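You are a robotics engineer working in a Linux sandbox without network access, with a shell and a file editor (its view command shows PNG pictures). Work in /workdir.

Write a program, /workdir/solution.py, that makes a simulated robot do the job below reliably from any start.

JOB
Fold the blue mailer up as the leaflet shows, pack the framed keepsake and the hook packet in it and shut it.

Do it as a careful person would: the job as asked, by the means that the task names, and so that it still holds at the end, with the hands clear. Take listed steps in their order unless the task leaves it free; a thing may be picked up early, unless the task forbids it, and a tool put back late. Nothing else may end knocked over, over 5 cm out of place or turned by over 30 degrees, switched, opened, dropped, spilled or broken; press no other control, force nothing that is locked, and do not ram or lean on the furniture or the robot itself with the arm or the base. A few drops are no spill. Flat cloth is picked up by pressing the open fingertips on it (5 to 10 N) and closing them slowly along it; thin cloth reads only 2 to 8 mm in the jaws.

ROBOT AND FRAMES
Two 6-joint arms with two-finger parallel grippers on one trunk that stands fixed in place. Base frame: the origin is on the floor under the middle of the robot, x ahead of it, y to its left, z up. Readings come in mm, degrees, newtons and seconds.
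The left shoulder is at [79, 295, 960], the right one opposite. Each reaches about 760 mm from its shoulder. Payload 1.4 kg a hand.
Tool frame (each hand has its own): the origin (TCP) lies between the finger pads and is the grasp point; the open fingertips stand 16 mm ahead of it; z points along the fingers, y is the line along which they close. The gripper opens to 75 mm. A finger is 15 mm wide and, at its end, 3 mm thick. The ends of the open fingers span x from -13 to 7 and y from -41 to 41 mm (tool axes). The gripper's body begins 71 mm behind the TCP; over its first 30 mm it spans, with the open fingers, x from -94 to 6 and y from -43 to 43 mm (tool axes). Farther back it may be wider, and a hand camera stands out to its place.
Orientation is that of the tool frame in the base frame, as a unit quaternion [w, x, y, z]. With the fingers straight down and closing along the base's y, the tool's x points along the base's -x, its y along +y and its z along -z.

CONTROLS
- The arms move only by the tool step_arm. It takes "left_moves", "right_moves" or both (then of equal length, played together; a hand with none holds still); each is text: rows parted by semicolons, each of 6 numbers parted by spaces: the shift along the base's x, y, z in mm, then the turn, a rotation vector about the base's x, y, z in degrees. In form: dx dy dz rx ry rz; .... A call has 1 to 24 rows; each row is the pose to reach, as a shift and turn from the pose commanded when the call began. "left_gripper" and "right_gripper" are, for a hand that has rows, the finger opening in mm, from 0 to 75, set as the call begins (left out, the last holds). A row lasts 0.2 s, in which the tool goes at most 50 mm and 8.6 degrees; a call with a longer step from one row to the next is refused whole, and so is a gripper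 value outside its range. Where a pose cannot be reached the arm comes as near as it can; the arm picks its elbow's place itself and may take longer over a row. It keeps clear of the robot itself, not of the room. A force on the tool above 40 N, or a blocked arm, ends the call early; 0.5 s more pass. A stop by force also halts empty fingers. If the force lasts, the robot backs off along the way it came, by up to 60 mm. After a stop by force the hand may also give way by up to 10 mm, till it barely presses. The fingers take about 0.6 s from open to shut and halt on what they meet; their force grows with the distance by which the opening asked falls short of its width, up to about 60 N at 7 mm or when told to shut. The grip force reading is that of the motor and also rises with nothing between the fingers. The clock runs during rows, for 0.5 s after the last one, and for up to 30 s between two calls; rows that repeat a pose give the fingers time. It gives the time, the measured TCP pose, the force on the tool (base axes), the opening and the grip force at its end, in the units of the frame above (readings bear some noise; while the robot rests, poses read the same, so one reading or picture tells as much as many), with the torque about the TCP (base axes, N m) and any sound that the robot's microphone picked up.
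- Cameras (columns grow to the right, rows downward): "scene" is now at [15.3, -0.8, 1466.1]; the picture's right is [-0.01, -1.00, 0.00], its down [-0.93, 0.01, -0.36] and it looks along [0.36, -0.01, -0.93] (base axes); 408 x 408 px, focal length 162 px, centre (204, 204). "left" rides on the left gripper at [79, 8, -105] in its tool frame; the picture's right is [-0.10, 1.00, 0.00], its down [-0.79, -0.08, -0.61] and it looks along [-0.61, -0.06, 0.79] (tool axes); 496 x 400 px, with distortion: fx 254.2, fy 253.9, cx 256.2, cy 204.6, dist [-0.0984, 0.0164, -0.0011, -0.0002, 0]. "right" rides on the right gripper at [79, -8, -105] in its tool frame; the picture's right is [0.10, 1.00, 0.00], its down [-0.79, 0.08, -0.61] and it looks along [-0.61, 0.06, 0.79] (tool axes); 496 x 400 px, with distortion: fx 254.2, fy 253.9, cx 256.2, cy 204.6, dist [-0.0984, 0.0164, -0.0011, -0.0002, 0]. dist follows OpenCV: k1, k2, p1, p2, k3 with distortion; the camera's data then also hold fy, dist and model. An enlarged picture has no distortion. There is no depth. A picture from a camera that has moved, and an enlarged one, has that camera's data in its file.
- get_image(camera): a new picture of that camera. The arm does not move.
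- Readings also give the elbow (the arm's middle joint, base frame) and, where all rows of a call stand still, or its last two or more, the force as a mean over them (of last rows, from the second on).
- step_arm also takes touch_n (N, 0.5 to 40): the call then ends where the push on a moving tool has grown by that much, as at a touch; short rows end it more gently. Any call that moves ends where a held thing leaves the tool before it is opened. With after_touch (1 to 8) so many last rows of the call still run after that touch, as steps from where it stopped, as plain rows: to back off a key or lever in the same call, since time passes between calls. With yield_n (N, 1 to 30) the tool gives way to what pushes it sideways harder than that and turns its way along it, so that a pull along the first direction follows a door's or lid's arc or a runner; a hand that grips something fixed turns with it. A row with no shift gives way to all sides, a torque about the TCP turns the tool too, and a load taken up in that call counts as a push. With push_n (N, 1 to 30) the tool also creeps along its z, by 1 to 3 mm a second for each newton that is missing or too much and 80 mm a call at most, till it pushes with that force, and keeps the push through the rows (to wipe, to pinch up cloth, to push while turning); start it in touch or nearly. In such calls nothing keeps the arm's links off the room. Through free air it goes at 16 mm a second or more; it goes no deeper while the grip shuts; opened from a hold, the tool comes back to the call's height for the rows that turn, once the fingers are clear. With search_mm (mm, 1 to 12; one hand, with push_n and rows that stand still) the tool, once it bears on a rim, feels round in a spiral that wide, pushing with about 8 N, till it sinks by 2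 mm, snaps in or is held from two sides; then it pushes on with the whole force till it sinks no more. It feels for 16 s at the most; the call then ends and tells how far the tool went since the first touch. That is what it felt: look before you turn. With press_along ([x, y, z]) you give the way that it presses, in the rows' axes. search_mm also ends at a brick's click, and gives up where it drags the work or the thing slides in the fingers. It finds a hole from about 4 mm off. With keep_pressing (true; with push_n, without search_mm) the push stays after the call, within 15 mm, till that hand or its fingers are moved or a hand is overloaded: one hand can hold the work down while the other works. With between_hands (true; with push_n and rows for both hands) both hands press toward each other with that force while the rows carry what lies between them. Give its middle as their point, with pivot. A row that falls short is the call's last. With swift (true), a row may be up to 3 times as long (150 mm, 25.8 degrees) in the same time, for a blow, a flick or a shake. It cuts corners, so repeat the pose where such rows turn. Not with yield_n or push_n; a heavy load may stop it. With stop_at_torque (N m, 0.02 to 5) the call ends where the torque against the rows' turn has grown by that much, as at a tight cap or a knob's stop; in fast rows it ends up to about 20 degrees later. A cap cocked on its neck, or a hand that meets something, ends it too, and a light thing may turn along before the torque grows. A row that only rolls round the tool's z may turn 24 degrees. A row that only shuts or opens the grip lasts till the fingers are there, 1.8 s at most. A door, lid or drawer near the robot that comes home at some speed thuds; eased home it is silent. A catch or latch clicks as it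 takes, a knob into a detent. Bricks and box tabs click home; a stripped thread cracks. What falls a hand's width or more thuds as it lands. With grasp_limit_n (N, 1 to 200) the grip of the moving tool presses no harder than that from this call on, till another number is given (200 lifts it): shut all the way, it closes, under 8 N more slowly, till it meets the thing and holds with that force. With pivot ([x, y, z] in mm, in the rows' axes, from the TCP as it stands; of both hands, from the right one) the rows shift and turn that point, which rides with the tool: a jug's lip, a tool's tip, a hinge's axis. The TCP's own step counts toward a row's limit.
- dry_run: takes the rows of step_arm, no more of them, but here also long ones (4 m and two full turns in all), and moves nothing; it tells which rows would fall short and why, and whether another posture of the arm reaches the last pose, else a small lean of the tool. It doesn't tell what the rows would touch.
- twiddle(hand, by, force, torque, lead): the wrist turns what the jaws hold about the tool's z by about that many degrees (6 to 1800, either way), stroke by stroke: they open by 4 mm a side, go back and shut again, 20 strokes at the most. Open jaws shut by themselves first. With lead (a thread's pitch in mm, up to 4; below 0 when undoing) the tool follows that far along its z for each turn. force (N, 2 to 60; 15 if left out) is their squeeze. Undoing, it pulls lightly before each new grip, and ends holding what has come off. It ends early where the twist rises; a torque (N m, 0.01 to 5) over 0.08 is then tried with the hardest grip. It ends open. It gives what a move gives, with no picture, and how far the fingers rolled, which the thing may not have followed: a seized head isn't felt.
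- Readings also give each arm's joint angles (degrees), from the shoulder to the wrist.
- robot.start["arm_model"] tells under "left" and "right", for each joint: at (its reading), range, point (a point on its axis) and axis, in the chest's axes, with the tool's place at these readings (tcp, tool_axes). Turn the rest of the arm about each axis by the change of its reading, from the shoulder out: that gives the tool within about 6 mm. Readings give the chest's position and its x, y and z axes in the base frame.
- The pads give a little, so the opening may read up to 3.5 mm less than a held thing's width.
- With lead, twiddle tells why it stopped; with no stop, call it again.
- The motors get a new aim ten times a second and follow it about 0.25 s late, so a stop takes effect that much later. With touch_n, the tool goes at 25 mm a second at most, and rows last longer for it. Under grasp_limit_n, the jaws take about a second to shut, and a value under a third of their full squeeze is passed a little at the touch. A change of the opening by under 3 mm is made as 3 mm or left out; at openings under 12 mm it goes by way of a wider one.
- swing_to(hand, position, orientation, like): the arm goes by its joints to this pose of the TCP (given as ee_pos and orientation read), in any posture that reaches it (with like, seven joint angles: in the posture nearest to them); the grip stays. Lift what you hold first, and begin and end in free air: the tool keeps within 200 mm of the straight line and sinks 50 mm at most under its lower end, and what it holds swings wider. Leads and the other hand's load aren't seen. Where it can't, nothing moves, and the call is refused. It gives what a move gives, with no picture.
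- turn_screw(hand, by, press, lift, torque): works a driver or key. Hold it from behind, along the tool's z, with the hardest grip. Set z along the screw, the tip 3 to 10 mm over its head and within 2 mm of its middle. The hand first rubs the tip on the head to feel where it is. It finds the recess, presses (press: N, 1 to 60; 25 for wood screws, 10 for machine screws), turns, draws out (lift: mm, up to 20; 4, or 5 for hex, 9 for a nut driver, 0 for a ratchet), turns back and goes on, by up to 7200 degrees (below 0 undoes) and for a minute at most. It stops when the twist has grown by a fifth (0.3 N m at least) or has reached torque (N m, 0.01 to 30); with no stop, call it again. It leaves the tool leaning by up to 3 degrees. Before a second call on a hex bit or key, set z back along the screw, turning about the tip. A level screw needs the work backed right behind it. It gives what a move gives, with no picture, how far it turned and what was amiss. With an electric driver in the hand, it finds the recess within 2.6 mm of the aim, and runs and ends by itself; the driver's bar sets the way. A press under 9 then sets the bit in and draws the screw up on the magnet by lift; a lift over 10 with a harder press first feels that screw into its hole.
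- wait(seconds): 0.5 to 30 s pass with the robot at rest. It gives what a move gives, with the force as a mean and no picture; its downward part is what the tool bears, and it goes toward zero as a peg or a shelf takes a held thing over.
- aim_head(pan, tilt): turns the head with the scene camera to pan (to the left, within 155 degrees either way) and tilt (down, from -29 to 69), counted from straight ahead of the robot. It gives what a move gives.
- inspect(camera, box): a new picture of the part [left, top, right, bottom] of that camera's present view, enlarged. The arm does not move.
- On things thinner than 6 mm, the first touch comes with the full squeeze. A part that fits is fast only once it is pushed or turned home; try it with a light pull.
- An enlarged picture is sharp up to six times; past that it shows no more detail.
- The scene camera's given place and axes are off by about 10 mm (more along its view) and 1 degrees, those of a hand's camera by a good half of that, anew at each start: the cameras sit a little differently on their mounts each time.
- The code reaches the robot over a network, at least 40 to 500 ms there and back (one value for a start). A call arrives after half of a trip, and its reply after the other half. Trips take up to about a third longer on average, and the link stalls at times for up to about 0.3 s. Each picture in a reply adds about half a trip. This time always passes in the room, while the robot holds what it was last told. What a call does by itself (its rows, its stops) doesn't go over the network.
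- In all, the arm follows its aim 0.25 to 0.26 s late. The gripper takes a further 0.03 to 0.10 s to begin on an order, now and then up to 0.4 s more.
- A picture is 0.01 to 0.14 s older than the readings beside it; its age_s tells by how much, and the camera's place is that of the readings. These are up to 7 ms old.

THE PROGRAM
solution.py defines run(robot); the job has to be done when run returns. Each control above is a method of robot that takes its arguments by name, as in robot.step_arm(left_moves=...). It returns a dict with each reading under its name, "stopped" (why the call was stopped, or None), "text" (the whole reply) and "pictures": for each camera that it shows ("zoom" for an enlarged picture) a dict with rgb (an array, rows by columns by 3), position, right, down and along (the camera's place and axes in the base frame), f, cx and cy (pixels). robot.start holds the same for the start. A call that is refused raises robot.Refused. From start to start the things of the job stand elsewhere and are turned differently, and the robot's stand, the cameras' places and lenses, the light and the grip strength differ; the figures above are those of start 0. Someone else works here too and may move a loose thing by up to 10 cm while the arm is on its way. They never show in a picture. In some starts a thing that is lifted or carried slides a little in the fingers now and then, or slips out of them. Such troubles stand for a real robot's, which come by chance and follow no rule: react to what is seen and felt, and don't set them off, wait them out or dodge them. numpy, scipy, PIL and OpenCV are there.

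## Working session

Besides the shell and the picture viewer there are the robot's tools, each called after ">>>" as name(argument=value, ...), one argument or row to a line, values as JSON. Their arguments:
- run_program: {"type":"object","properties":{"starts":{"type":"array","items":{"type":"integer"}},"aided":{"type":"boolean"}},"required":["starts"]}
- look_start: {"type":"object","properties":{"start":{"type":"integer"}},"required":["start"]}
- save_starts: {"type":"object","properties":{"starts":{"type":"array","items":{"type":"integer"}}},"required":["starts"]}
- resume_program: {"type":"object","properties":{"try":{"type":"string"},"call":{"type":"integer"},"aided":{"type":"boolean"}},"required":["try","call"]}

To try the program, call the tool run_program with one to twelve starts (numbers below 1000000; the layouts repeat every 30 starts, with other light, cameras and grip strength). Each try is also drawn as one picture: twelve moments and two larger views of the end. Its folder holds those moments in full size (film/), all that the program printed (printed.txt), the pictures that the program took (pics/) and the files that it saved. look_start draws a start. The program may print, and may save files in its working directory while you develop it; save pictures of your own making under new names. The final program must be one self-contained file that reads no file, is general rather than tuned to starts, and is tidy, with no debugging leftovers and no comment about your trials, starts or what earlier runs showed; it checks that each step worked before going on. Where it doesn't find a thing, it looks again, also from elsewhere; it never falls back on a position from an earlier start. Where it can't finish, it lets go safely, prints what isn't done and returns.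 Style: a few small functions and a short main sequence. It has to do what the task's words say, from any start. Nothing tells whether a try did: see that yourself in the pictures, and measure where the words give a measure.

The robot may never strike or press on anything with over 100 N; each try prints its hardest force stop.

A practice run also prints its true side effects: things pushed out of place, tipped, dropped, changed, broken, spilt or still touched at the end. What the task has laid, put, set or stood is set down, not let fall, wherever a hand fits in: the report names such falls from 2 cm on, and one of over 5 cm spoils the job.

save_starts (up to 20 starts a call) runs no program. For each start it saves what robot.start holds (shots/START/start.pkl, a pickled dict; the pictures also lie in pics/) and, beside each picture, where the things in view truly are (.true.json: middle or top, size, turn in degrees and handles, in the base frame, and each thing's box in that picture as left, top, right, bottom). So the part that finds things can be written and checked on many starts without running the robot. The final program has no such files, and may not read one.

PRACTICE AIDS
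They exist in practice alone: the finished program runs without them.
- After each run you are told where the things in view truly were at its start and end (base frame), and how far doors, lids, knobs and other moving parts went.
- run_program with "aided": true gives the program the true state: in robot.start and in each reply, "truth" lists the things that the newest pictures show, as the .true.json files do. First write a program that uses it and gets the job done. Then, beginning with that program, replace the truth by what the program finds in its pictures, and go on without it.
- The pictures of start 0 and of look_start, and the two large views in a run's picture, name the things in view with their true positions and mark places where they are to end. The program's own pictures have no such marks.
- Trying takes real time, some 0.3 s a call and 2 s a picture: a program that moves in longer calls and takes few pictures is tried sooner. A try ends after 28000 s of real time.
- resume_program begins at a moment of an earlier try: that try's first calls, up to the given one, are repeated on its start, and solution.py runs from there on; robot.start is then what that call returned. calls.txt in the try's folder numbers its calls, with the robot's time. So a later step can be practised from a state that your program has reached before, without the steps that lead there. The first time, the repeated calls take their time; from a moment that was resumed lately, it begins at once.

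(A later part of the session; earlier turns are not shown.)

```bash
cd /workdir/dev && cat p5.py p6.py p7.py
```

```text
# ---------------------------------------------------------------- basic moves

CORNER = np.array([5.0, 0.0, 16.0])   # the fingertips' foremost corner when the hand leans toward its camera
READY = np.array([0, 60, 90, 50, 90, 0.0])
OTHER = {'left': 'right', 'right': 'left'}


def hand(yaw=0.0, roll=0.0, pitch=0.0):
    """Fingers down, then leaned back by pitch and to the right by roll, then turned by yaw."""
    return rot(z=yaw) @ rot(x=roll) @ rot(y=-pitch) @ DOWN


def tool(rig, place, R, point=TIP):
    """The tool pose with one of its points at a place in the mailer's frame."""
    return rig.box @ pose(R, np.asarray(place, float) - R @ point)


def crosswise(rig, place, tilt, pitch, finger=0.0):
    """The left hand closing along u and leaning toward the lid by tilt, with a point between its fingertips at a place."""
    return tool(rig, place, rot(y=tilt) @ hand(-90, 0, pitch), CORNER + (0, finger, 0))


def raised(T, height):
    return pose(p=(0, 0, height)) @ T


def on_panel(rig, name, point, **angles):
    """A point of the flat blank, where it now is in the mailer's frame."""
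    return apply(panel_frames(np.eye(4), {**rig.angles, **angles})[name], point)


def aside(rig, side):
    """A tool pose well clear of the mailer, beside it."""
    s = SIDES[side]
    return tool(rig, (-10, 240 * s, 170), hand(0, -s * 25, 15))


def come(rig, side, T=None):
    """Swing a hand to a pose in free air, by default beside the mailer."""
    rig.swing(**{side: rig.arms[side].joints_for(aside(rig, side) if T is None else T, READY)})


def hold_down(rig, side, place, R, force, opening):
    """Press the fingertips on the mailer's floor and leave them there."""
    on = tool(rig, (*place, CARD), R, CORNER)
    come(rig, side)
    rig.move(grip={side: opening}, pace=40, grasp_limit_n=200, **{side: [raised(on, 120), raised(on, 12)]})
    rig.settle(side, within=2)
    confirm(rig)
    rig.move(push={side: (0, 0, -4)}, pace=6, **{side: on})
    rig.move(push={side: (0, 0, -force)}, rows=4, **{side: on})


def hold_floor(rig, side):
    hold_down(rig, side, (-14, 42 * SIDES[side]), hand(-22 * SIDES[side], -6 * SIDES[side], 26), 25, 0)


def relax(rig, side):
    """Take the pressure off a hand, where it is."""
    arm = rig.arms[side]
    rig.move(rows=4, **{side: arm.goal if gap(arm.true(), arm.goal)[0] < 10 else arm.true()})


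def stand_back(rig, side):
    relax(rig, side)
    rig.move(pace=30, **{side: [raised(rig.arms[side].goal, height) for height in (10, 120)]})
    rig.move(pace=40, **{side: aside(rig, side)})


def pinch(rig, side):
    """Shut the fingers on a single layer of card."""
    rig.move(grip={side: 0}, push={side: rig.arms[side].push}, grasp_limit_n=200, hold=4); show(rig, 'pinch %.1f' % rig.arms[side].opening, side)
    if not 0.8 < rig.arms[side].opening < 5:
        raise Mishap(f'the {side} hand did not get hold of the card')


def withdraw(rig):
    """Put back what is held, take off all pressure, let go of any card and draw both hands back the way they came."""
    if rig.taken_at is not None:
        goal, back, rig.taken_at = rig.arms['right'].goal, rig.taken_at, None
        rig.move(right=[raised(goal, TABLE + 105 - goal[2, 3]), raised(back, 80), back])
        rig.move(grip={'right': 75}, grasp_limit_n=200, hold=3)
    for side, arm in rig.arms.items():
        if arm.push.any():
            relax(rig, side)
    for side, arm in rig.arms.items():
        if np.linalg.norm(apply(inv(rig.box), arm.goal[:3, 3])[:2]) < 400 or arm.goal[2, 3] < TABLE + 100:
            rig.move(grip={side: min(arm.opening + 20, 75)}, grasp_limit_n=200, hold=2)
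            back = arm.goal @ pose(p=(0, 0, -45))
            rig.move(**{side: [back, raised(back, max(0, TABLE + 130 - back[2, 3]))]})


def slide(rig, target):
    """Drag the flat blank to a pose with a fingertip of each hand on its side panels."""
    def at(box, side):
        s = SIDES[side]
        return pose(R := hand(-48 * s, 0, 28), apply(box, (0, 134 * s, CARD)) - R @ CORNER)

    beyond = between(rig.box, target, 1.12)
    rig.swing(**{side: arm.joints_for(raised(at(rig.box, side), 110), READY) for side, arm in rig.arms.items()})
    rig.move(grip=dict.fromkeys(SIDES, 0), grasp_limit_n=200, **{side: raised(at(rig.box, side), 14) for side in SIDES})
    confirm(rig)
    rig.move(push=dict.fromkeys(SIDES, (0, 0, -4)), pace=6, **{side: at(rig.box, side) for side in SIDES})
    rig.move(push=dict.fromkeys(SIDES, (0, 0, -9)), rows=3, **{side: at(rig.box, side) for side in SIDES})
    ways = {side: (at(beyond, side) - at(rig.box, side))[:3, 3] for side in SIDES}
    pull = {side: 4.5 * way / max(np.linalg.norm(way), 10) + (0, 0, -9) for side, way in ways.items()}
    for shares in ([0.1], [0.4, 0.7, 1]):
        rig.move(push=pull, pace=12, **{side: [at(between(rig.box, beyond, t), side) for t in shares] for side in SIDES})
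    rig.move(rows=3, **{side: at(beyond, side) for side in SIDES})
    rig.move(pace=30, **{side: [raised(at(beyond, side), height) for height in (10, 120)] for side in SIDES})


# ---------------------------------------------------------------- front and back walls

def by_front(rig, out, up, tilt, pitch=25, finger=0.0):
    """The left hand at a place measured from the front crease."""
    return crosswise(rig, (-61.5 - out, 45, CARD / 2 + up), tilt, pitch, finger)



def prise_front(rig):
    """Lever the flat front wall up by its edge with one finger, while the other presses on the floor."""
    def at(tilt, opening, height=0.0):
        return by_front(rig, -8, CARD / 2 + height, tilt, finger=opening / 2)

    def pressing(force, opening=0.0):
        return {'left': np.r_[0, 0, -force, rig.box[:3, 1] * force * opening / 2]}

    arm = rig.arms['left']
    come(rig, 'left')
    rig.move(left=[at(-2.5, 74, 110), at(-2.5, 74, 8)], grip={'left': 74}, pace=40, grasp_limit_n=200)
    rig.settle('left')
    confirm(rig)
    rig.move(left=at(-2.5, 74, -1), push=pressing(4), pace=4)
    rig.move(left=at(-2.5, 74), push=pressing(25), rows=4)
    rig.move(left=at(-2.5, 68), grip={'left': 0}, push=pressing(25), grasp_limit_n=18, hold=5); show(rig, 'squeezed', 'left')
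    for tilt in (10, 30, 48):
        if arm.opening < 45:
            break
        rig.move(left=at(tilt, arm.opening), push=pressing(25, arm.opening), hold=12 * (tilt == 48))
    show(rig, 'prised', 'left')
    rig.move(left=at(tilt, 74), grip={'left': 74}, push=pressing(8, 74), grasp_limit_n=200, hold=1)
    rig.move(left=at(tilt, 74, 12))
    rig.move(left=[by_front(rig, 62, 50, 0, finger=-35), by_front(rig, 62, 120, 0, finger=-35)])


def raise_front(rig):
    """Push the front wall up by its edge with one finger, and on over so far that it stays standing."""
    def behind(angle, out, up=-22.0):
        return by_front(rig, 60 * cosd(angle) + out, max(60 * sind(angle) + up, 3), 0, 42, -35)

    def resisting(angle, reach):
        return rig.box[:3, :3] @ (sind(angle), 0, cosd(angle)) * (1.4 * angle + 36) / reach

    def on_face(angle, opening=40):
        T = by_front(rig, 44 * cosd(angle) + 2 * sind(angle), 44 * sind(angle) - 2 * cosd(angle), 0, 42, -opening / 2)
        return T, opening, resisting(angle, 44)

    rest = rig.angles['front']
    come(rig, 'left')
    rig.move(left=[behind(rest, 8, 90), behind(rest, 8, 25)], grip={'left': 70}, pace=40, grasp_limit_n=200)
    hold_down(rig, 'right', (30, -62), hand(35, 0, 20), 25, 30)
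    rig.move(left=[behind(rest, 8), behind(rest, -2)], pace=10)
    for angle in (45, 65):
        if angle > rest:
            rig.move(left=behind(angle, -3), push={'left': resisting(angle, 60)}, pace=6)
    stages = [on_face(88, 70), on_face(100, 55)] + [on_face(angle) for angle in (115, 130, 142, 150, 151, 152)]
    rig.force_through('left', stages, most=4, pace=6)
    rig.call('wait', seconds=7); show(rig, 'held', 'left')
    rig.move(left=[on_face(angle)[0] for angle in (130, 105, 78)] + [raised(on_face(78)[0], 70)])
    stand_back(rig, 'right')
    rig.move(left=aside(rig, 'left'), pace=40)


def grab_front(rig, pitch=15):
    """Pinch the standing front wall with the left hand.  Returns the hand's pose in the mailer's frame."""
    angle = rig.angles['front']
    grasp = by_front(rig, 38 * cosd(angle), 38 * sind(angle), angle - 90, pitch)
    come(rig, 'left')
    rig.move(left=[raised(grasp, 90), raised(grasp, 32)], grip={'left': 36}, pace=40, grasp_limit_n=200)
    rig.settle('left', within=2)
    confirm(rig)
    rig.move(left=grasp, pace=12)
    pinch(rig, 'left')
    return inv(rig.box) @ grasp


def let_go_front(rig):
    rig.move(grip={'left': 30}, hold=2)
    rig.move(left=[raised(rig.arms['left'].goal, 90), aside(rig, 'left')], pace=30)


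def carry(rig, target):
    """Slide the mailer to a pose by its standing front wall."""
    rig.move(left=target @ grab_front(rig), pace=12, hold=1)
    let_go_front(rig)


def rolled(rig, edge, angle):
    """The mailer's pose when it is tipped sideways about the line v = edge."""
    return rig.box @ about(np.array([0, edge, 0.0]), (-np.sign(edge), 0, 0), angle)


def raise_back(rig):
    """Lift the blank's right side, pinch the back wall's right ear and fold the wall over by it."""
    def on_ear(box, back, ear, out=0, slant=24):
        along, across = np.array([-sind(slant), cosd(slant), 0]), np.array([-cosd(slant), -sind(slant), 0])
        grasp = pose(np.array([across, np.cross(along, across), along]).T, (101.5, -132, 0) - out * along)
        return panel_frames(box, {'back': back, 'right back ear': ear})['right back ear'] @ grasp

    def tipped(angle, turn=0):
        return rig.box @ pose(rot(z=turn)) @ about(np.array([-61.5, 0, 0]), (0, -1, 0), angle)

    rest = rig.angles['back']
    turn, ear = np.interp(rest, (0, 50), (-9, 0)), np.interp(rest, (0, 50), (18, 0))
    grasp, lifted = grab_front(rig, 25), tipped(0, turn) @ inv(rig.box) @ rolled(rig, 164, 13)
    come(rig, 'right')
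    rig.move(left=lifted @ grasp, right=raised(on_ear(lifted, rest, ear, 90), 40), grip={'right': 66}, pace=30)
    rig.move(right=on_ear(lifted, rest, ear, 60))
    rig.settle('right', within=2)
    rig.move(right=on_ear(lifted, rest, ear), pace=12)
    try:
        pinch(rig, 'right')
    except Mishap:
        rig.move(right=on_ear(lifted, rest, ear, 90), grip={'right': 30})
        rig.move(left=rig.box @ grasp)
        raise
    let_go_front(rig)
    park(rig, 'left')
    stages = ((22, -8, 10, 25), (22, -5, 25, 18), (20, -2, 50, 8), (20, 0, 75, 0), (16, 0, 100, -8), (12, 0, 127, -15), (10, 0, 153, -18))
    for tip, turn, back, ear in stages:
        if back > rest:
            load = (1.4 * back + 36) * np.r_[0, 0, -1 / 123, -rig.box[:3, 1]]
            rig.move(right=on_ear(tipped(tip, turn), back, ear), push={'right': load}, pace=12)
    rig.call('wait', seconds=9); show(rig, 'held', 'right')
    rig.move(right=on_ear(tipped(5), 124, -17))
    rig.move(grip={'right': 60}, hold=1); show(rig, 'opened', 'right')
    rig.move(right=[on_ear(rig.box, 88, -4, out, 36) for out in (25, 85)] + [aside(rig, 'right')])


# ---------------------------------------------------------------- ears and side walls

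EAR_IN = 72
LOCKED = {'outer': 90, 'rim': 81, 'inner': 99, 'front ear': 90, 'back ear': 90}


def push_ear(rig, side, wall, peak):
    """Sweep an ear round with the shut fingers, far enough past square that it stays square."""
    s, t, name = SIDES[side], 1 if wall == 'back' else -1, f'{side} {wall} ear'
    postures = {'front': [(-80, -22, 33), (-80, -14, 45), (-80, 8, 46), (-80, 17, 44)],
                'back': [(-8, 45, 6), (0, 48, 22), (0, 45, 36), (0, 33, 40)]}[wall]

    def at(angle, behind=4, outward=0, up=0):
        height = np.interp(angle, [0, 75, 145], [12, 31, 13])
        place = apply(panel_frames(np.eye(4), {**rig.angles, name: angle})[name], (t * (61.5 + height), s * 144, -behind))
        yaw, roll, pitch = (np.interp(angle, [0, 45, 90, 140], column) for column in zip(*postures))
        return tool(rig, place + (0, s * outward, up), hand(s * yaw, -s * roll, pitch))

    first = min(rig.angles.get(name, 0), 70) - 8
    come(rig, side)
    rig.move(grip={side: 0}, pace=40, **{side: at(first, 22, 70, 80)})
    rig.move(**{side: [at(first, 22, 50, 15), at(first, 18)]})
    load = panel_frames(rig.box, {**rig.angles, name: peak})[name][:3, 2]
    rig.move(pace=10, push={side: 1.3 * load}, **{side: [at(a) for a in np.linspace(first, peak, 9)]})
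    rig.call('wait', seconds=8); show(rig, 'held', side)
    rig.move(**{side: [at(a) for a in (115, 85, 60)] + [at(60, 15, 40, 80)]})


def fold_ears(rig, side):
    hold_floor(rig, OTHER[side])
    for wall in ('back', 'front'):
        if rig.angles[f'{side} {wall} ear'] < EAR_IN:
            push_ear(rig, side, wall, 146)
    stand_back(rig, OTHER[side])


def bend_sides(rig):
    """Tip the mailer onto each side in turn, which leaves the outer walls standing off the table."""
    grasp = grab_front(rig)
    for side, s in SIDES.items():
        if rig.angles[f'{side} outer'] < 17:
            rig.move(left=[rolled(rig, 103 * s, a) @ grasp for a in (15, 30, 45)], push={'left': (0, 0, -2)})
            rig.call('wait', seconds=5); show(rig, 'held', 'left')
            rig.move(left=[rolled(rig, 103 * s, a) @ grasp for a in (30, 15, 0)])
    let_go_front(rig)


def jaws(rig, side, place, lean, finger=0.0, u=-6, pitch=22):
    """The tool pose, leaning outward, with a point between the fingertips at a place (outward, up) beside the floor."""
    s = SIDES[side]
    return tool(rig, (u, s * place[0], place[1]), hand(0, -s * lean, pitch), TIP + (0, s * finger, 0))


def square_wall(rig, side, wall):
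    """Nudge a wall that has sagged outward back upright."""
    s, t = SIDES[side], 1 if wall == 'back' else -1
    R = {'front': hand(-75 * s, 30 * s, 35), 'back': hand(8 * s, -62 * s, -10)}[wall]

    def at(out, v=86, z=42):
        return tool(rig, (t * (63 + out), s * v, z), R, CORNER if wall == 'back' else TIP)

    come(rig, side)
    rig.move(grip={side: 0}, pace=30, **{side: [at(25, 200, 110), at(30, 130, 60), at(28)]})
    rig.move(pace=8, push={side: -t * rig.box[:3, 0]}, hold=2, **{side: at(1 if wall == 'back' else -3)}); show(rig, 'nudged', side)
    rig.move(pace=30, **{side: [at(25), at(28, 130, 60), at(25, 200, 110)]})


def on_chain(outer, bend, reach=48):
    """A point (outward, up) on the outside of the inner wall, with the outer wall and both top creases at these angles."""
    legs = ((61.1, outer), (6.7, outer + bend), (reach, outer + 2 * bend), (-2, outer + 2 * bend + 90))
    return np.array([103.2, CARD / 2]) + sum(length * np.array([cosd(a), sind(a)]) for length, a in legs)


def roll_side(rig, side, clicks):
    """Raise an outer wall, roll the inner wall over the ears and squeeze until its tabs are in their slots."""
    def go(way, opening=None, **options):
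        rig.move(grip=None if opening is None else {side: opening}, **{side: way}, **options)

    come(rig, side)
    go(jaws(rig, side, (262, 70), 45), 0, pace=40, grasp_limit_n=200)
    go([jaws(rig, side, (250, 22), 45), jaws(rig, side, (217, 18), 45)])
    go([jaws(rig, side, on_chain(a, bend), 45 + a / 5, -2) for a, bend in ((22, 0), (36, 2), (50, 4), (62, 8), (72, 14))], pace=12)
    for opening in (20, 40, 62):
        go(jaws(rig, side, on_chain(72, 14), 60, -opening / 2 - 2), opening, rows=2)
    for outer, bend, height in ((80, 24, 50), (85, 35, 48), (88, 47, 46), (90, 58, 40), (90, 70, 29)):
        lower = np.array([105 + height * cosd(outer), height])
        out, down = lower - on_chain(outer, bend)
        opening = np.hypot(out, down)
        go(jaws(rig, side, lower, np.degrees(np.arctan2(-down, out)), opening / 2), opening, pace=10, rows=3)
    go(jaws(rig, side, (105, 22), 0, 13), 26, pace=10, rows=3, push={side: (0, 0, -3)})
    astride = jaws(rig, side, (100, 25), 0)
    for squeeze in (12, 16, 20):
        go(astride, 0, hold=6, grasp_limit_n=45)
        go(astride, 14, hold=3, grasp_limit_n=200)
        go(astride, 0, hold=6, grasp_limit_n=squeeze)
        for force in (8, 14, 19, 24):
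            if rig.clicks < clicks:
                go(raised(astride, -4), push={side: (0, 0, -force)}, hold=2)
        go(astride, rows=3)
        go(astride, 20, hold=2, grasp_limit_n=200)
        if rig.clicks >= clicks:
            break
    go([jaws(rig, side, (100, 85), 0), aside(rig, side)])


def lock_side(rig, side, clicks):
    """Square the front and back walls, then roll one side wall over their ears until so many clicks have been heard."""
    hold_floor(rig, OTHER[side])
    for wall in ('back', 'front'):
        if rig.angles[wall] < 88 and side == 'right':
            square_wall(rig, side, wall)
    roll_side(rig, side, clicks); show(rig, 'clicks %d' % rig.clicks)
    stand_back(rig, OTHER[side])
    if rig.clicks >= clicks:
        rig.angles.update({f'{side} {name}': angle for name, angle in LOCKED.items()}, front=89, back=90)
```

```bash
cd /workdir/dev && cat p8.py p9.py
```

```text
# ---------------------------------------------------------------- packing

GOODS = {'framed keepsake': (88, 58, 17), 'hook packet': (70, 44, 17)}
BOARD, PICK_PITCH = 6, 27


def good_mask(view, name):
    """1 where a view has the colours of one of the goods; and where it has those of their wooden board."""
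    red, blue, _ = tints(view)
    yellow = blue < np.minimum(-0.38, -2.2 * red - 0.08)
    mask = yellow if name == 'hook packet' else (blue > 0.08) & (red > -0.33)
    mask = cv2.morphologyEx(mask.astype(np.uint8), cv2.MORPH_OPEN, np.ones((3, 3)))
    closed = cv2.morphologyEx(mask, cv2.MORPH_CLOSE, np.ones((5, 5)))
    holes = ndimage.label(closed == 0)[0]
    small = np.bincount(holes.ravel())[holes] < 0.03 * mask.size
    return (closed | small).astype(np.float32), ((red > 0.06) & (blue < -0.06) & ~yellow).astype(np.float32)


def find_good(view, name, low, high, hidden=0):
    """Pose of the underside of one of the goods, its length along x, sought between two corners; or None."""
    size, (mask, wood), low = np.array(GOODS[name]), good_mask(view, name), np.subtract(low, 70)
    above = view.from_above((2 * mask - 1) * (1 - hidden), low, np.add(high, 70) - low, 0.5, TABLE + 13)
    grid, best = np.moveaxis(np.mgrid[-70:70:2, -70:70:2], 0, 2), (0.4, None)
    for yaw in range(0, 180, 6):
        outside = (np.abs(grid @ rot(z=yaw)[:2, :2]) - size[:2] / 2).max(2)
        inner, ring = outside < 0, (outside > 8) & (outside < 18)
        pattern = np.float32(inner / inner.sum() - ring / ring.sum()) / 2
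        _, score, _, (column, row) = cv2.minMaxLoc(cv2.matchTemplate(above, pattern, cv2.TM_CCORR))
        if score > best[0]:
            best = (score, np.array([*(low + 70 + 2 * np.array([row, column])), yaw]))
    if best[1] is None:
        return None

    def outline(place, height, margin=0, levels=(0, size[2])):
        corners = np.array(np.meshgrid(*[(-half - margin, half + margin) for half in size[:2] / 2], levels)).reshape(3, -1).T
        pixels = view.project(apply(raised(flat_pose(*place), height), corners))
        hull = cv2.convexHull(np.round(pixels * 16).astype(np.int32))
        return cv2.fillConvexPoly(np.zeros(mask.shape, np.uint8), hull, 255, cv2.LINE_AA, 4) / np.float32(255)

    around = outline(best[1], 3, 22) - outline(best[1], 3, 6)
    height = BOARD * ((wood * around).sum() > 0.25 * around.sum())

    def cost(place):
        """The top has to have the colours; the sides, which lie in shade, may have them."""
        return ((0.4 * outline(place, height, levels=size[2:]) * (1 - mask) - outline(place, height) * mask) * (1 - hidden)).sum()

    fit = minimize(cost, best[1], method='Nelder-Mead',
                   options={'initial_simplex': best[1] + np.vstack([(0, 0, 0), 5 * np.eye(3)]), 'xatol': 0.3, 'fatol': 5})
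    Dev.found = (best[0], -fit.fun / outline(fit.x, height).sum(), outline(fit.x, height), mask)
    return raised(flat_pose(*fit.x), height)


def locate(rig, name):
    """Find one of the goods with the scene camera: first anywhere in reach, then in a close view."""
    for low, high in (((rig.edge, -470), (720, 260)), ((rig.edge, -620), (850, 550))):
        view = head_view(rig, [(*low, TABLE), (*high, TABLE), (low[0], high[1], TABLE)])
        found = find_good(view, name, low, high, arm_mask(rig, view))
        if found is not None:
            view = head_view(rig, found[:3, 3], 170)
            found = find_good(view, name, found[:2, 3] - 25, found[:2, 3] + 25, arm_mask(rig, view))
        spotted(rig, view, name, found)
        if found is not None:
            return found
    return None


def is_packed(rig, found):
    return found is not None and (np.abs(place_of(inv(rig.box) @ found)[:2]) < (48, 84)).all()


def grasp_pose(rig, found):
    """The right hand's pose for taking a thing across its width, from the end that suits the arm and clears the mailer."""
    def cost(T):
        arm, camera = rig.arms['right'], apply(inv(rig.box) @ T, (87, 0, -115))
        q = arm.joints_for(T, READY)
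        near_limits = -min(np.minimum(q - arm.low, arm.high - q)[3:].min(), 40)
        in_the_way = abs(camera[0]) < 110 and abs(camera[1]) < 185 or apply(T, (87, 0, -115))[0] < 185
        return 10 * sum(gap(arm.true(q), T)) + near_limits + 150 * in_the_way

    poses = [found @ pose(R, (-7 * cosd(yaw), 0, 6) - R @ TIP) for yaw in (0, 180) for R in [hand(yaw, 0, PICK_PITCH)]]
    return min(poses, key=lambda T: cost(T) + cost(raised(T, 50)))


def pick(rig, name, found):
    """Hover over one of the goods until the hand's camera shows it between the fingers, then take it."""
    rig.move(grip={'right': 75}, grasp_limit_n=200)
    grasp = grasp_pose(rig, found)
    come(rig, 'right', raised(grasp, 110))
    for _ in range(3):
        rig.move(right=raised(grasp, 34))
        rig.settle('right', within=2)
        view = hand_view(rig, 'right')
        now = find_good(view, name, found[:2, 3] - 30, found[:2, 3] + 30)
        spotted(rig, view, name, now)
        if now is None:
            break
        u, v, turn = place_of(inv(found) @ now)
        turn = (turn + 90) % 180 - 90
        if abs(turn) > 25:
            break
        step = found @ pose(rot(z=turn), (u, v, now[2, 3] - found[2, 3])) @ inv(found)
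        found, grasp = step @ found, step @ grasp
        if np.hypot(u, v) < 9 and abs(turn) < 7:
            rig.move(right=[raised(grasp, 22), grasp], pace=10, hold=1)
            rig.move(grip={'right': 0}, grasp_limit_n=20, hold=7); show(rig, 'gripped', 'right')
            if -7 < rig.arms['right'].opening - GOODS[name][1] < 7:
                rig.taken_at = grasp
                return
            rig.move(grip={'right': 75}, grasp_limit_n=200, hold=3)
            break
    raise Mishap(f'the {name} is no longer where it was')


def put_in(rig, name, found, slot):
    """Carry one of the goods low over the table, lift it over the side wall and set it down at a slot (u, v, height)."""
    def go(way, **options):
        rig.move(right=way, carrying=True, **options)
        if arm.opening < 15:
            rig.taken_at = None
            raise Mishap(f'the {name} slipped out of the fingers')

    def at(u, v, height, yaw=0):
        return tool(rig, (u, v, height + 6), hand(yaw, 0, PICK_PITCH))

    arm = rig.arms['right']
    pick(rig, name, found)
    go(raised(arm.goal, 4))
    start = np.r_[apply(inv(rig.box) @ arm.goal, TIP)[:2], 38, place_of(inv(rig.box) @ arm.goal @ pose(DOWN))[2]]
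    go(at(*start))
    go([at(*(start + t * ((-12, -185, 38, 0) - start))) for t in np.linspace(0.2, 1, 5)])
    try:
        confirm(rig)
    except Mishap:
        look(rig, {}, hands_away=False)
    go([at(-12, -175, 84), at(-8, slot[1], 84), at(*slot[:2], 62), at(*slot[:2], slot[2] + 16)])
    rig.settle('right', within=2)
    go(at(*slot[:2], slot[2] - 2), pace=6, hold=1); show(rig, 'down', 'right')
    rig.move(grip={'right': min(arm.opening + 11, 75)}, grasp_limit_n=200, hold=2)
    rig.taken_at = None
    rig.move(right=[at(*slot[:2], slot[2] + 30), at(-12, slot[1], 95), aside(rig, 'right')])


def free_slot(rig, name, others):
    """Where to set one of the goods in the mailer: beside those that are in it, or else on top of them."""
    for v in (32, -32) if name == 'framed keepsake' else (-39, 39):
        for other, found in others.items():
            u0, v0, turn = place_of(inv(rig.box) @ found)
            if abs(v - v0) < np.abs((sind(turn), cosd(turn))) @ GOODS[other][:2] / 2 + GOODS[name][1] / 2 + 9:
                break
        else:
            return 0, v, CARD
    return np.clip(u0, -8, 4), np.clip(v0, -32, 32), CARD + GOODS[other][2]


# ---------------------------------------------------------------- shutting

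SPRING = 3.2   # N mm per degree of the lid's and the tuck flap's creases


def fold_wing(rig, side, squeezed=17):
    """While the other hand pinches the lid, sweep a wing round with one finger and squeeze it toward the lid."""
    s, other = SIDES[side], OTHER[side]
    grasp = tool(rig, on_panel(rig, 'lid', (229, -s * 25, 0)), hand(90 * s, 0, 20))
    beside = pose(p=rig.box[:3, 1] * -s * 150) @ raised(grasp, 25)
    rig.move(grip={other: 60, side: 62}, grasp_limit_n=200)
    come(rig, other, beside)
    confirm(rig)
    rig.move(**{other: [raised(grasp, 25), grasp]})
    rig.settle(other, within=2)
    pinch(rig, other)

    def at(before, beyond, opening=62):
        """One finger so far before the lid's face and beyond its edge; the other one stays behind the lid."""
        place = on_panel(rig, 'lid', (192, s * (92 + beyond), before))
        return tool(rig, place, hand(-90 * s, 0, 62), (-8, -s * opening / 2, 16))

    come(rig, side, raised(at(-28, 130), 30))
    rig.move(**{side: at(-28, 34)})
    rig.settle(side, within=2)
    for before, beyond in ((7, 34), (21, 28), (31, 17), (35, 2), (36, -14), (40, -29)):
        angle = np.degrees(np.arctan2(before, beyond))
        force = rig.box[:3, :3] @ (-cosd(angle), -s * sind(angle), 0) * np.clip((angle - rig.angles[f'{side} wing']) / 20, 0, 1 + angle / 50)
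        lever = apply(at(before, beyond), TIP) - apply(grasp, TIP)
        rig.move(pace=10, rows=2, ease=False, push={side: force, other: -np.r_[force, 0.5 * np.cross(lever, force)]},
                 **{side: at(before, beyond), other: grasp})
    for opening in (40, 26, squeezed):
        rig.move(grip={side: opening}, pace=10, rows=3, **{side: at(opening - CARD / 2, -30, opening), other: grasp})
    rig.call('wait', seconds=10); show(rig, 'held', side, other)
    rig.move(grip={side: 70}, hold=2, **{side: at(62, -10, 70)})
    rig.move(**{side: [at(62, 60, 70), raised(at(40, 130), 30)]})
    rig.move(grip={other: 50}, hold=2)
    rig.move(**{other: [raised(grasp, 25), beside]})


def hold_rim(rig):
    """Pin the mailer by the top of its right wall."""
    on_rim = tool(rig, (-12, -100, 64), hand(0, 30, 22))
    come(rig, 'right')
    rig.move(right=[raised(on_rim, 60), raised(on_rim, 10)], grip={'right': 0}, grasp_limit_n=200)
    rig.settle('right')
    confirm(rig)
    rig.move(right=on_rim, pace=5, push={'right': (0, 0, -4)})
    rig.move(right=on_rim, push={'right': (0, 0, -9)})


def crease_tuck(rig, peak=110):
    """Pinch the tuck flap and bend it over until its crease keeps a set."""
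    def at(lid, tuck, out=0):
        along = np.array([cosd(50), sind(50), 0])
        R = np.array([np.cross((0, 0, 1), along), (0, 0, -1), -along]).T
        return panel_frames(rig.box, {**rig.angles, 'lid': lid, 'tuck': tuck})['tuck'] @ pose(R, (272, 15, 0) + out * along)

    def load(lid, tuck):
        return {'left': np.r_[rig.box[:3, :3] @ ((tuck - lid) / 38, 0, -3), -rig.box[:3, 1] * 3.5 * tuck]}

    lid, tuck, leftward = rig.angles['lid'], rig.angles['tuck'], pose(p=rig.box[:3, 1] * 90)
    rig.move(grip={'left': 60}, grasp_limit_n=200)
    come(rig, 'left', leftward @ at(lid, tuck, 70))
    hold_rim(rig)
    rig.move(left=[at(lid, tuck, 60), at(lid, tuck)])
    rig.settle('left', within=2)
    pinch(rig, 'left')
    for stage in ((0, 35), (-5, 70), (-14, 96), (-21, peak)):
        if stage[1] > tuck:
            rig.move(left=at(*stage), push=load(*stage), pace=12)
    rig.call('wait', seconds=10); show(rig, 'held', 'left', 'right')
    rig.move(left=[at(-8, 92), at(8, 70)])
    rig.move(grip={'left': 45}, hold=2)
    rig.move(left=[at(8, 70, 70), leftward @ at(8, 70, 70)])
    stand_back(rig, 'right')


def shut_lid(rig):
    """Push the lid over by its tuck flap, squeeze the flap in behind the front wall, then press the lid home."""
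    def inward(angle):
        return rig.box[:3, :3] @ (-cosd(angle), 0, -sind(angle))

    def at(tip, lean, finger):
        return tool(rig, tip, rot(y=-lean) @ hand(-90, 0, 15), CORNER + (0, finger, 0))

    def on_lid(lid):
        return on_panel(rig, 'lid', (242.5 - far, 5, -CARD / 2), lid=lid)

    def moment(angle, rest):
        return SPRING * min(angle - rest, 0.34 * angle + 8.6)

    def astride(lid, tuck, opening=None):
        """One fingertip on the flap and, unless an opening is given, the other on the lid; neither has to slide."""
        lid, tuck = max(lid, first), max(tuck, rest)
        tip = on_panel(rig, 'tuck', (242.5 + near, 5, -CARD / 2), lid=lid, tuck=tuck)
        across, on_tuck = on_lid(lid) - tip, moment(tuck, rest) / near
        lower = inward(lid + tuck - 90) / (120 * sind(tuck)) if opening else inward(lid) / (120 - far)
        force = on_tuck * inward(lid + tuck) + (moment(lid, first) - on_tuck * (near + 120 * cosd(tuck))) * lower
        opening = opening or np.linalg.norm(across)
        return at(tip, max(np.degrees(np.arctan2(across[2], across[0])), -3), -opening / 2), opening, force

    def press(lid, opening, lean, force):
        return at(on_lid(lid), lean, opening / 2), opening, force * inward(lid)

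    if rig.box[0, 3] < rig.edge + 55:
        raise GiveUp('shutting the lid, with the mailer too near the edge of the table')
    rest, first, near, far = rig.angles['tuck'], rig.angles['lid'], 32, 36
    tucked = first > 70
    start, opening, _ = press(first, 75, 0, 0) if tucked else astride(first, rest, 56)
    rig.move(grip={'left': opening}, grasp_limit_n=200)
    come(rig, 'left', pose(p=rig.box[:3, :3] @ (-60, 110, 55)) @ start)
    hold_rim(rig)
    rig.move(left=[pose(p=rig.box[:3, :3] @ (-40, 40, 50)) @ start, raised(start, 30), raised(start, 9)])
    rig.settle('left', within=2)
    if not tucked:
        lowering = [astride(*stage, 56) for stage in ((0, 82), (11, 85), (22, 88), (32, 90), (42, 92), (50, 94))]
        squeezing = [astride(*stage) for stage in ((52, 98), (54, 107), (56, 115), (61, 116), (67, 116), (73, 114))]
        rig.force_through('left', lowering + squeezing, most=4, pace=8)
        rig.force_through('left', [press(76, 48, 28, 4), press(79, 58, 16, 4), press(83, 75, 6, 4)], most=0, pace=8)
    rig.force_through('left', [press(88, 75, 2, 6), press(92, 75, 0, 9), press(94, 75, 0, 13)], most=0, pace=8)
    rig.call('wait', seconds=15); show(rig, 'pressed', 'left')
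    stand_back(rig, 'left')
    stand_back(rig, 'right')
    rig.call('wait', seconds=10)


def lid_is_shut(rig):
    """From above a lid that is ajar looks shut, so see it from the side with the left hand's camera."""
    if rig.angles['lid'] < 25:
        return False
    come(rig, 'left', tool(rig, (0, 195, 135), hand(-90, 0, 56)))
    rig.call('wait', seconds=0.5)
    view = hand_view(rig, 'left')
    fingers = np.zeros(view.rgb.shape[:2], np.uint8)
    fingers[int(view.project(apply(rig.arms['left'].true(), (7, 38, 16)))[1]) - 6:] = 1
    box, angles, bad = fit_mailer(view, fingers, rig.box, rig.angles, {'lid': (20, 93)}); seen(rig, view, box, angles, ['lid'], bad)
    rig.angles['lid'] = angles['lid']
    park(rig, 'left')
    return angles['lid'] > 86


# ---------------------------------------------------------------- the job

BLANK_PLACE, WORK_PLACE, BOX_PLACE = (385, 90), (395, 90), (400, 60)


def both(*names):
    return [f'{side} {name}' for side in SIDES for name in names]


def position(rig, ideal):
    """Bring the mailer to where both arms can work on it."""
    target, standing = best_place(rig, ideal), rig.angles['front'] > 60
    for _ in range(4):
        off = np.abs(place_of(rig.box) - place_of(target))
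        if (off < ((12, 22, 4) if standing else (16, 28, 9))).all() and rig.box[0, 3] > rig.edge + 78:
            return
        print('position', place_of(rig.box), '->', place_of(target), 'edge', rig.edge)
        try:
            (carry if standing else slide)(rig, target)
            rig.box = target
        except Mishap as mishap:
            print('Trying again:', mishap)
            withdraw(rig)
        look(rig, {})


def achieve(rig, what, step, done, free, *outcomes, place=WORK_PLACE, tries=4):
    """Repeat a step, looking at the mailer after each go, until it is done."""
    for _ in range(tries):
        if done():
            return
        if place:
            position(rig, place)
        print('==', what, Dev.n)
        try:
            step(rig)
        except Mishap as mishap:
            print('Trying again:', mishap)
            withdraw(rig)
        look(rig, free() if callable(free) else free, *outcomes)
    if not done():
        raise GiveUp(what)


def folded(rig, least, *names):
    return lambda: min(rig.angles[name] for name in names) >= least


def get_ready(rig):
    """Calibrate on the blank and slide it into place; if that is far off, calibrate there again."""
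    for _ in range(2):
        calibrate(rig); print('calibrated', Dev.n, place_of(rig.box)); rig.__dict__.pop('gauge', 0)
        survey(rig)
        found = rig.box
        position(rig, BLANK_PLACE)
        if gap(found, rig.box)[0] < 60:
            return


def fold_walls(rig):
    def front(rig):
        (prise_front if rig.angles['front'] < 13 else raise_front)(rig)

    ears = both('front ear', 'back ear')
    achieve(rig, 'raising the front wall', front, folded(rig, 68, 'front'), creases('front'), {'front': 25}, {'front': 84},
            place=BLANK_PLACE, tries=7)
    achieve(rig, 'raising the back wall', raise_back, folded(rig, 70, 'back'), creases('back', 'front', 'lid', *ears), {'back': 84},
            place=BLANK_PLACE)
    for side in ('right', 'left'):
        pair = [name for name in ears if side in name]
        achieve(rig, f'folding the {side} ears in', lambda rig: fold_ears(rig, side), folded(rig, EAR_IN, *pair),
                creases('back', 'front', *pair), dict.fromkeys(pair, 86))


def fold_sides(rig):
    achieve(rig, 'raising the side walls', bend_sides, folded(rig, 15, *both('outer')), creases('back', 'front', *both('outer')),
            dict.fromkeys(both('outer'), 22))
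    for side in ('right', 'left'):
        chain, clicks = [f'{side} {name}' for name in ('outer', 'rim', 'inner')], rig.clicks + 2
        achieve(rig, f'locking the {side} wall', lambda rig: lock_side(rig, side, clicks), lambda: rig.clicks >= clicks,
                lambda: creases('lid') if rig.clicks >= clicks else creases('back', 'front', *chain), dict(zip(chain, (88, 60, 80))), tries=3)


def pack(rig):
    packed = {}

    def pack_next(rig):
        found = {name: locate(rig, name) for name in GOODS}
        packed.update({name: T for name, T in found.items() if is_packed(rig, T)})
        for name, T in found.items():
            if T is not None and not is_packed(rig, T):
                packed.pop(name, None)
                return put_in(rig, name, T, free_slot(rig, name, packed))

    achieve(rig, 'packing the goods', pack_next, lambda: len(packed) == len(GOODS), creases('lid'), tries=9)


def close(rig):
    survey(rig)
    for side in ('right', 'left'):
        wing = f'{side} wing'
        achieve(rig, f'folding the {wing} in', lambda rig: fold_wing(rig, side), folded(rig, 84, wing), creases('lid', 'tuck', wing),
                {wing: 93}, place=BOX_PLACE)
    achieve(rig, 'creasing the tuck flap', crease_tuck, folded(rig, 45, 'tuck'), creases('lid', 'tuck'), {'tuck': 62}, place=BOX_PLACE)
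    achieve(rig, 'shutting the lid', shut_lid, lambda: lid_is_shut(rig), {'lid': (-10, 92), 'tuck': (50, 95)}, {'lid': 90, 'tuck': 90},
            {'lid': 48, 'tuck': 70}, place=None)


def job(robot):
    rig = Rig(robot)
    try:
        get_ready(rig)
        fold_walls(rig)
        fold_sides(rig)
        pack(rig)
        close(rig)
    except (GiveUp, robot.Refused) as reason:
        print('The job is not done; it failed at:', reason)
        withdraw(rig)
    show(rig)
```

```bash
cd /workdir/dev && cat dev.py e40.py e42.py c.sh lg.sh sum.sh; ls tools; ls /workdir; ls /workdir/runs | tail -20
```

```text
# ======== development aids
import pickle, sys, time, os
np.set_printoptions(precision=1, suppress=True, linewidth=170)
class Tee:
    def __init__(s): s.f = open('out.txt', 'w')
    def write(s, x): s.f.write(x); s.f.flush()
    def flush(s): pass
NAMES = {'front wall': 'front', 'back wall': 'back', 'lid': 'lid', 'tuck flap': 'tuck'}
for _s in SIDES:
    NAMES.update({f'{_s} {a}': f'{_s} {b}' for a, b in (('front ear', 'front ear'), ('back ear', 'back ear'), ('outer wall', 'outer'), ('wall top', 'rim'), ('inner wall', 'inner'), ('lid wing', 'wing'))})
SHORT = {n: {'front': 'F', 'back': 'B', 'lid': 'L', 'tuck': 'T'}.get(n) or ''.join(w[0] for w in n.split()) for n in NAMES.values()}
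class Dev:
    shown = {}; trace = (); states = {}; head = None
    n = 0; true = {}; truebox = None; things = {}; log = []; fresh = set(); views = []
_call = Rig.call
def dcall(self, name, **kw):
    r = _call(self, name, **kw); Dev.n += 1
    if r.get('sound') or r.get('sounds'): print('   SOUND', Dev.n, r.get('sound') or r.get('sounds'))
    if r.get('stopped'): print('   STOP', Dev.n, r['stopped'])
    elif name == 'step_arm':
        extra = [l for l in r['text'].split('\n') if l and not l.startswith(('t:', 'left_', 'right_', 'chest', 'head pan', 'left joints allow', 'right joints allow', 'stops so far'))]
        if extra: print('   NOTE', Dev.n, ' | '.join(extra)[:250])
    if r.get('truth'):
        Dev.fresh = set(); A = []; Q = []
        for t in r['truth']:
            n = t['name'].replace('blue mailer ', ''); Dev.things[n] = t
            if n in NAMES:
                Dev.true[NAMES[n]] = t['now']; Dev.fresh.add(NAMES[n])
        m = Dev.things.get('blue mailer')
        if m: Dev.truebox = flat_pose(*m['centre'][:2], m['yaw'] + 90)
    Dev.log.append((Dev.n, name, kw, {k: v for k, v in r.items() if k != 'pictures'}, {s: (a.q.copy(), a.command.copy(), a.goal.copy()) for s, a in self.arms.items()}))
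    Dev.states[Dev.n] = pickle.dumps(({k: v for k, v in self.__dict__.items() if k not in ('robot', 'arms', 'reading', 'whole', 'room')}, {s: a.__dict__ for s, a in self.arms.items()}, Dev.n, Dev.true, Dev.things))
    Dev.head = (self.whole.__dict__ if self.whole else None, self.room)
    return r
Rig.call = dcall
def show(rig, tag='', *sides):
    m = Dev.things.get('blue mailer')
    s = '#%d %s | ' % (Dev.n, tag)
    if m:
        d = place_of(inv(rig.box) @ Dev.truebox @ getattr(rig, 'gauge', np.eye(4)))
        if np.abs(d).max() > 1.5: s += 'd(%d %d %d) ' % tuple(np.round(d))
        if m['tilt'] or m['centre'][2] > 742: s += 'tilt %d z %d ' % (m['tilt'], m['centre'][2] - 741)
        s += ' '.join('%s=%d%s' % (SHORT[n], round(a), '' if n in Dev.fresh else '?') for n in PANELS for a in [Dev.true.get(n, 0)] if abs(a - Dev.shown.get(n, 0)) >= 1.5 or (tag == '' and abs(a) >= 1.5))
        Dev.shown.update({n: a for n, a in Dev.true.items() if abs(a - Dev.shown.get(n, 0)) >= 1.5})
    for h in sides:
        a = rig.arms[h]; Bi = inv(rig.box)
        s += ' | %s %s e%s F%s o%.0f' % (h[0], apply(Bi @ a.true(), TIP), apply(Bi @ a.true(), TIP) - apply(Bi @ a.goal, TIP), np.round(Bi[:3, :3] @ rig.reading[h + '_ft_force']).astype(int), a.opening)
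        if np.abs(a.push[:3]).max() > .5: s += ' p%s' % np.round(Bi[:3, :3] @ a.push[:3]).astype(int)
    print(s)
def snap(rig, name, cam='scene', at=(30, 0, 30), radius=190):
    v = head_view(rig, apply(rig.box, at), radius) if cam == 'scene' else hand_view(rig, cam)
    cv2.imwrite(name + '.png', v.rgb[:, :, ::-1])
    pickle.dump((v.__dict__, rig.box, dict(Dev.true), Dev.truebox, {s: (a.true(), a.opening, a.q) for s, a in rig.arms.items()}), open(name + '.pkl', 'wb'))
    return v
def restore(robot, path, call=None):
    if call is None: st, arms, Dev.n, Dev.true, Dev.things = pickle.load(open('/workdir/runs/' + path, 'rb'))
    else:
        Dev.states, head = pickle.load(open('/workdir/runs/' + path + '/states.pkl', 'rb')); Dev.states = {k: v for k, v in Dev.states.items() if k <= call}
        st, arms, Dev.n, Dev.true, Dev.things = pickle.loads(Dev.states[call]); w = View.__new__(View); w.__dict__.update(head[0]); st.update(whole=w, room=head[1])
    rig = Rig.__new__(Rig); rig.clicks = 0; rig.taken_at = None; rig.__dict__.update(st); rig.robot = robot; rig.reading = robot.start; rig.arms = {}
    for s, d in arms.items():
        a = Arm.__new__(Arm); a.__dict__.update(d); rig.arms[s] = a; a.__dict__.setdefault('surplus', np.zeros(6))
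    m = Dev.things.get('blue mailer')
    if m: Dev.truebox = flat_pose(*m['centre'][:2], m['yaw'] + 90)
    return rig
def run(robot):
    sys.stdout = Tee(); t = time.time()
    try: main(robot)
    except Exception:
        import traceback; traceback.print_exc(file=sys.stdout)
    finally:
        pickle.dump(Dev.log, open('log.pkl', 'wb')); pickle.dump((Dev.states, Dev.head), open('states.pkl', 'wb')); print('real %.0f s' % (time.time() - t))
_move = Rig.move
def dmove(self, *a, **kw):
    r = _move(self, *a, **kw)
    if Dev.trace: show(self, '.', *Dev.trace)
    return r
Rig.move = dmove
def sync(rig):
    if not hasattr(rig, 'gauge'): rig.gauge = inv(Dev.truebox) @ rig.box
    rig.box = Dev.truebox @ rig.gauge
    rig.angles.update({n: a for n, a in Dev.true.items()})

def seen(rig, view, box, angles, free, bad):
    """log a vision result against the truth"""
    t = Dev.truebox
    line = '#%d %s bad %.3f' % (Dev.n, 'confirm' if free is None else 'look', bad)
    d = place_of(inv(rig.box) @ box)
    if free is not None: line += ' at %s' % np.round(place_of(box)).astype(int)
    line += ' moved %s' % d
    if t is not None:
        if not hasattr(rig, 'gauge'): rig.gauge = inv(t) @ rig.box
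        line += ' err %s' % place_of(inv(t @ rig.gauge) @ box)
        if free is not None: line += ' | ' + ' '.join('%s=%d(%+d%s)' % (SHORT[n], round(angles[n]), round(angles[n] - Dev.true.get(n, 0)), '' if n in Dev.fresh else '?') for n in PANELS if n in free or abs(angles[n] - Dev.true.get(n, 0)) > 6)
    elif free: line += ' | ' + ' '.join('%s=%d' % (SHORT[n], round(angles[n])) for n in free)
    if free is not None or bad > 0.02 or (np.abs(d) > (3, 3, 1.5)).any(): print(line)
    name = 'v%03d' % Dev.n
    pickle.dump((view.__dict__, rig.box, dict(rig.angles), box, angles, free, dict(Dev.true), t, {s: a.__dict__ for s, a in rig.arms.items()}), open(name + '.pkl', 'wb'))
    im = view.rgb.copy(); im[cv2.Canny((draw_mailer(view, box, angles) * 255).astype(np.uint8), 100, 200) > 0] = (255, 0, 0)
    cv2.imwrite(name + '.png', im[:, :, ::-1])

def spotted(rig, view, name, found):
    t = Dev.things.get(name); line = '#%d %s %s' % (Dev.n, 'hand' if view.dist.any() else 'head', name.split()[1])
    im = view.rgb.copy()
    if found is None: line += ' NOT FOUND'
    else:
        line += ' %s z%d score %.2f %.2f' % (place_of(found), found[2, 3], *Dev.found[:2])
        im[cv2.Canny((Dev.found[2] * 255).astype(np.uint8), 100, 200) > 0] = (255, 0, 0)
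    if t: line += ' true %s %d tilt %s' % (t['centre'], (t['yaw'] + 90 * ('keep' in name)) % 180, t['tilt'])
    print(line); cv2.imwrite('g%03d.png' % Dev.n, im[:, :, ::-1])
    pickle.dump((view.__dict__, Dev.things, {s: a.__dict__ for s, a in rig.arms.items()}, rig.box), open('g%03d.pkl' % Dev.n, 'wb'))
def main(robot): job(robot)
def main(robot):
    rig=restore(robot,'043_start71',527); Dev.trace=('left',)
    rig.box=rig.box@pose(p=(SHIFT,0,0)); hr=hold_rim
    globals()['confirm']=lambda rig:None
    shut_lid(rig); Dev.trace=(); look(rig,{'lid': (-10, 92), 'tuck': (50, 95)}, {'lid': 90, 'tuck': 90},{'lid': 48, 'tuck': 70}); print(lid_is_shut(rig)); show(rig)
#!/bin/bash
# c.sh RUN a b side [creases]: compact per-call trace
python3 /workdir/dev/tools/calls.py "$@" | sed -E "s/ +/ /g; s/step_arm //; s/\{[^}]*\} //; s/\[ /[/g; s/\.\]/]/g; s/\. / /g; s/rot \[[^]]*\] //; s/F \[[^]]*\] //; s/\.[0-9]//g; s/-0/0/g; s/ \]/]/g; s/([ep]) \[/\1[/g" | tr '\n' ';'; echo
#!/bin/bash
# lg.sh RUN [from-pattern] [max lines]: compact log
awk -v p="${2:-.}" '$0~p{f=1} f' ../runs/$1/out.txt | grep -v "confirm bad 0.0" | sed -E 's/ (lr|li|rr|ri)=(60|80)\([-+0-9?]*\)//g; s/; the commanded pose is now the measured one//; s/\(the readings are from after the stop\)//; s/ +/ /g; s/\[ /[/g; s/ \]/]/g; s/score //; s/ tilt 0//' | awk '!(/^position|no longer where/ && seen[substr($0,1,14)]++ > 3)' | cut -c1-${4:-190} | head -${3:-60}
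#!/bin/bash
# sum.sh NNN: one line per start of a run
for d in ../runs/$1_start*; do f=$d/out.txt; echo "-- ${d##*start}: $(grep '^==' $f | sed -E 's/== //; s/ [0-9]+$//; s/(raising|folding|locking|packing|creasing|shutting) the //' | uniq -c | awk '($1>1 && !($2=="front" && $1==2) && !($2=="goods" && $1==3)){printf "%s; ", $0}' | tr -s ' ') $(grep -E 'not done|Trace|Error|Trying' $f | sed 's/Trying again: the //' | tr '\n' ';') $(tail -2 $f | head -1 | grep -oE ' (L|T|lw|rw)=[0-9]+' | tr -d '\n')"; done
a.py
calls.py
e.py
g1.py
g2.py
g3.py
g4.py
g5.py
j1.py
j2.py
j3.py
j4.py
k1.py
k2.py
k3.py
k4.py
l1.py
s1.py
s2.py
s3.py
s4.py
t1.py
t10.py
t2.py
t3.py
t4.py
t5.py
t6.py
t7.py
t8.py
t9.py
v1.py
v2.py
__pycache__
dev
pics
runs
shots
solution.py
start0
045_start71
046_start71
047_start102
047_start105
047_start107
047_start108
047_start111
047_start113
047_start116
047_start91
047_start95
047_start98
048_start102
048_start107
048_start111
048_start113
048_start116
048_start120
048_start91
048_start98
```

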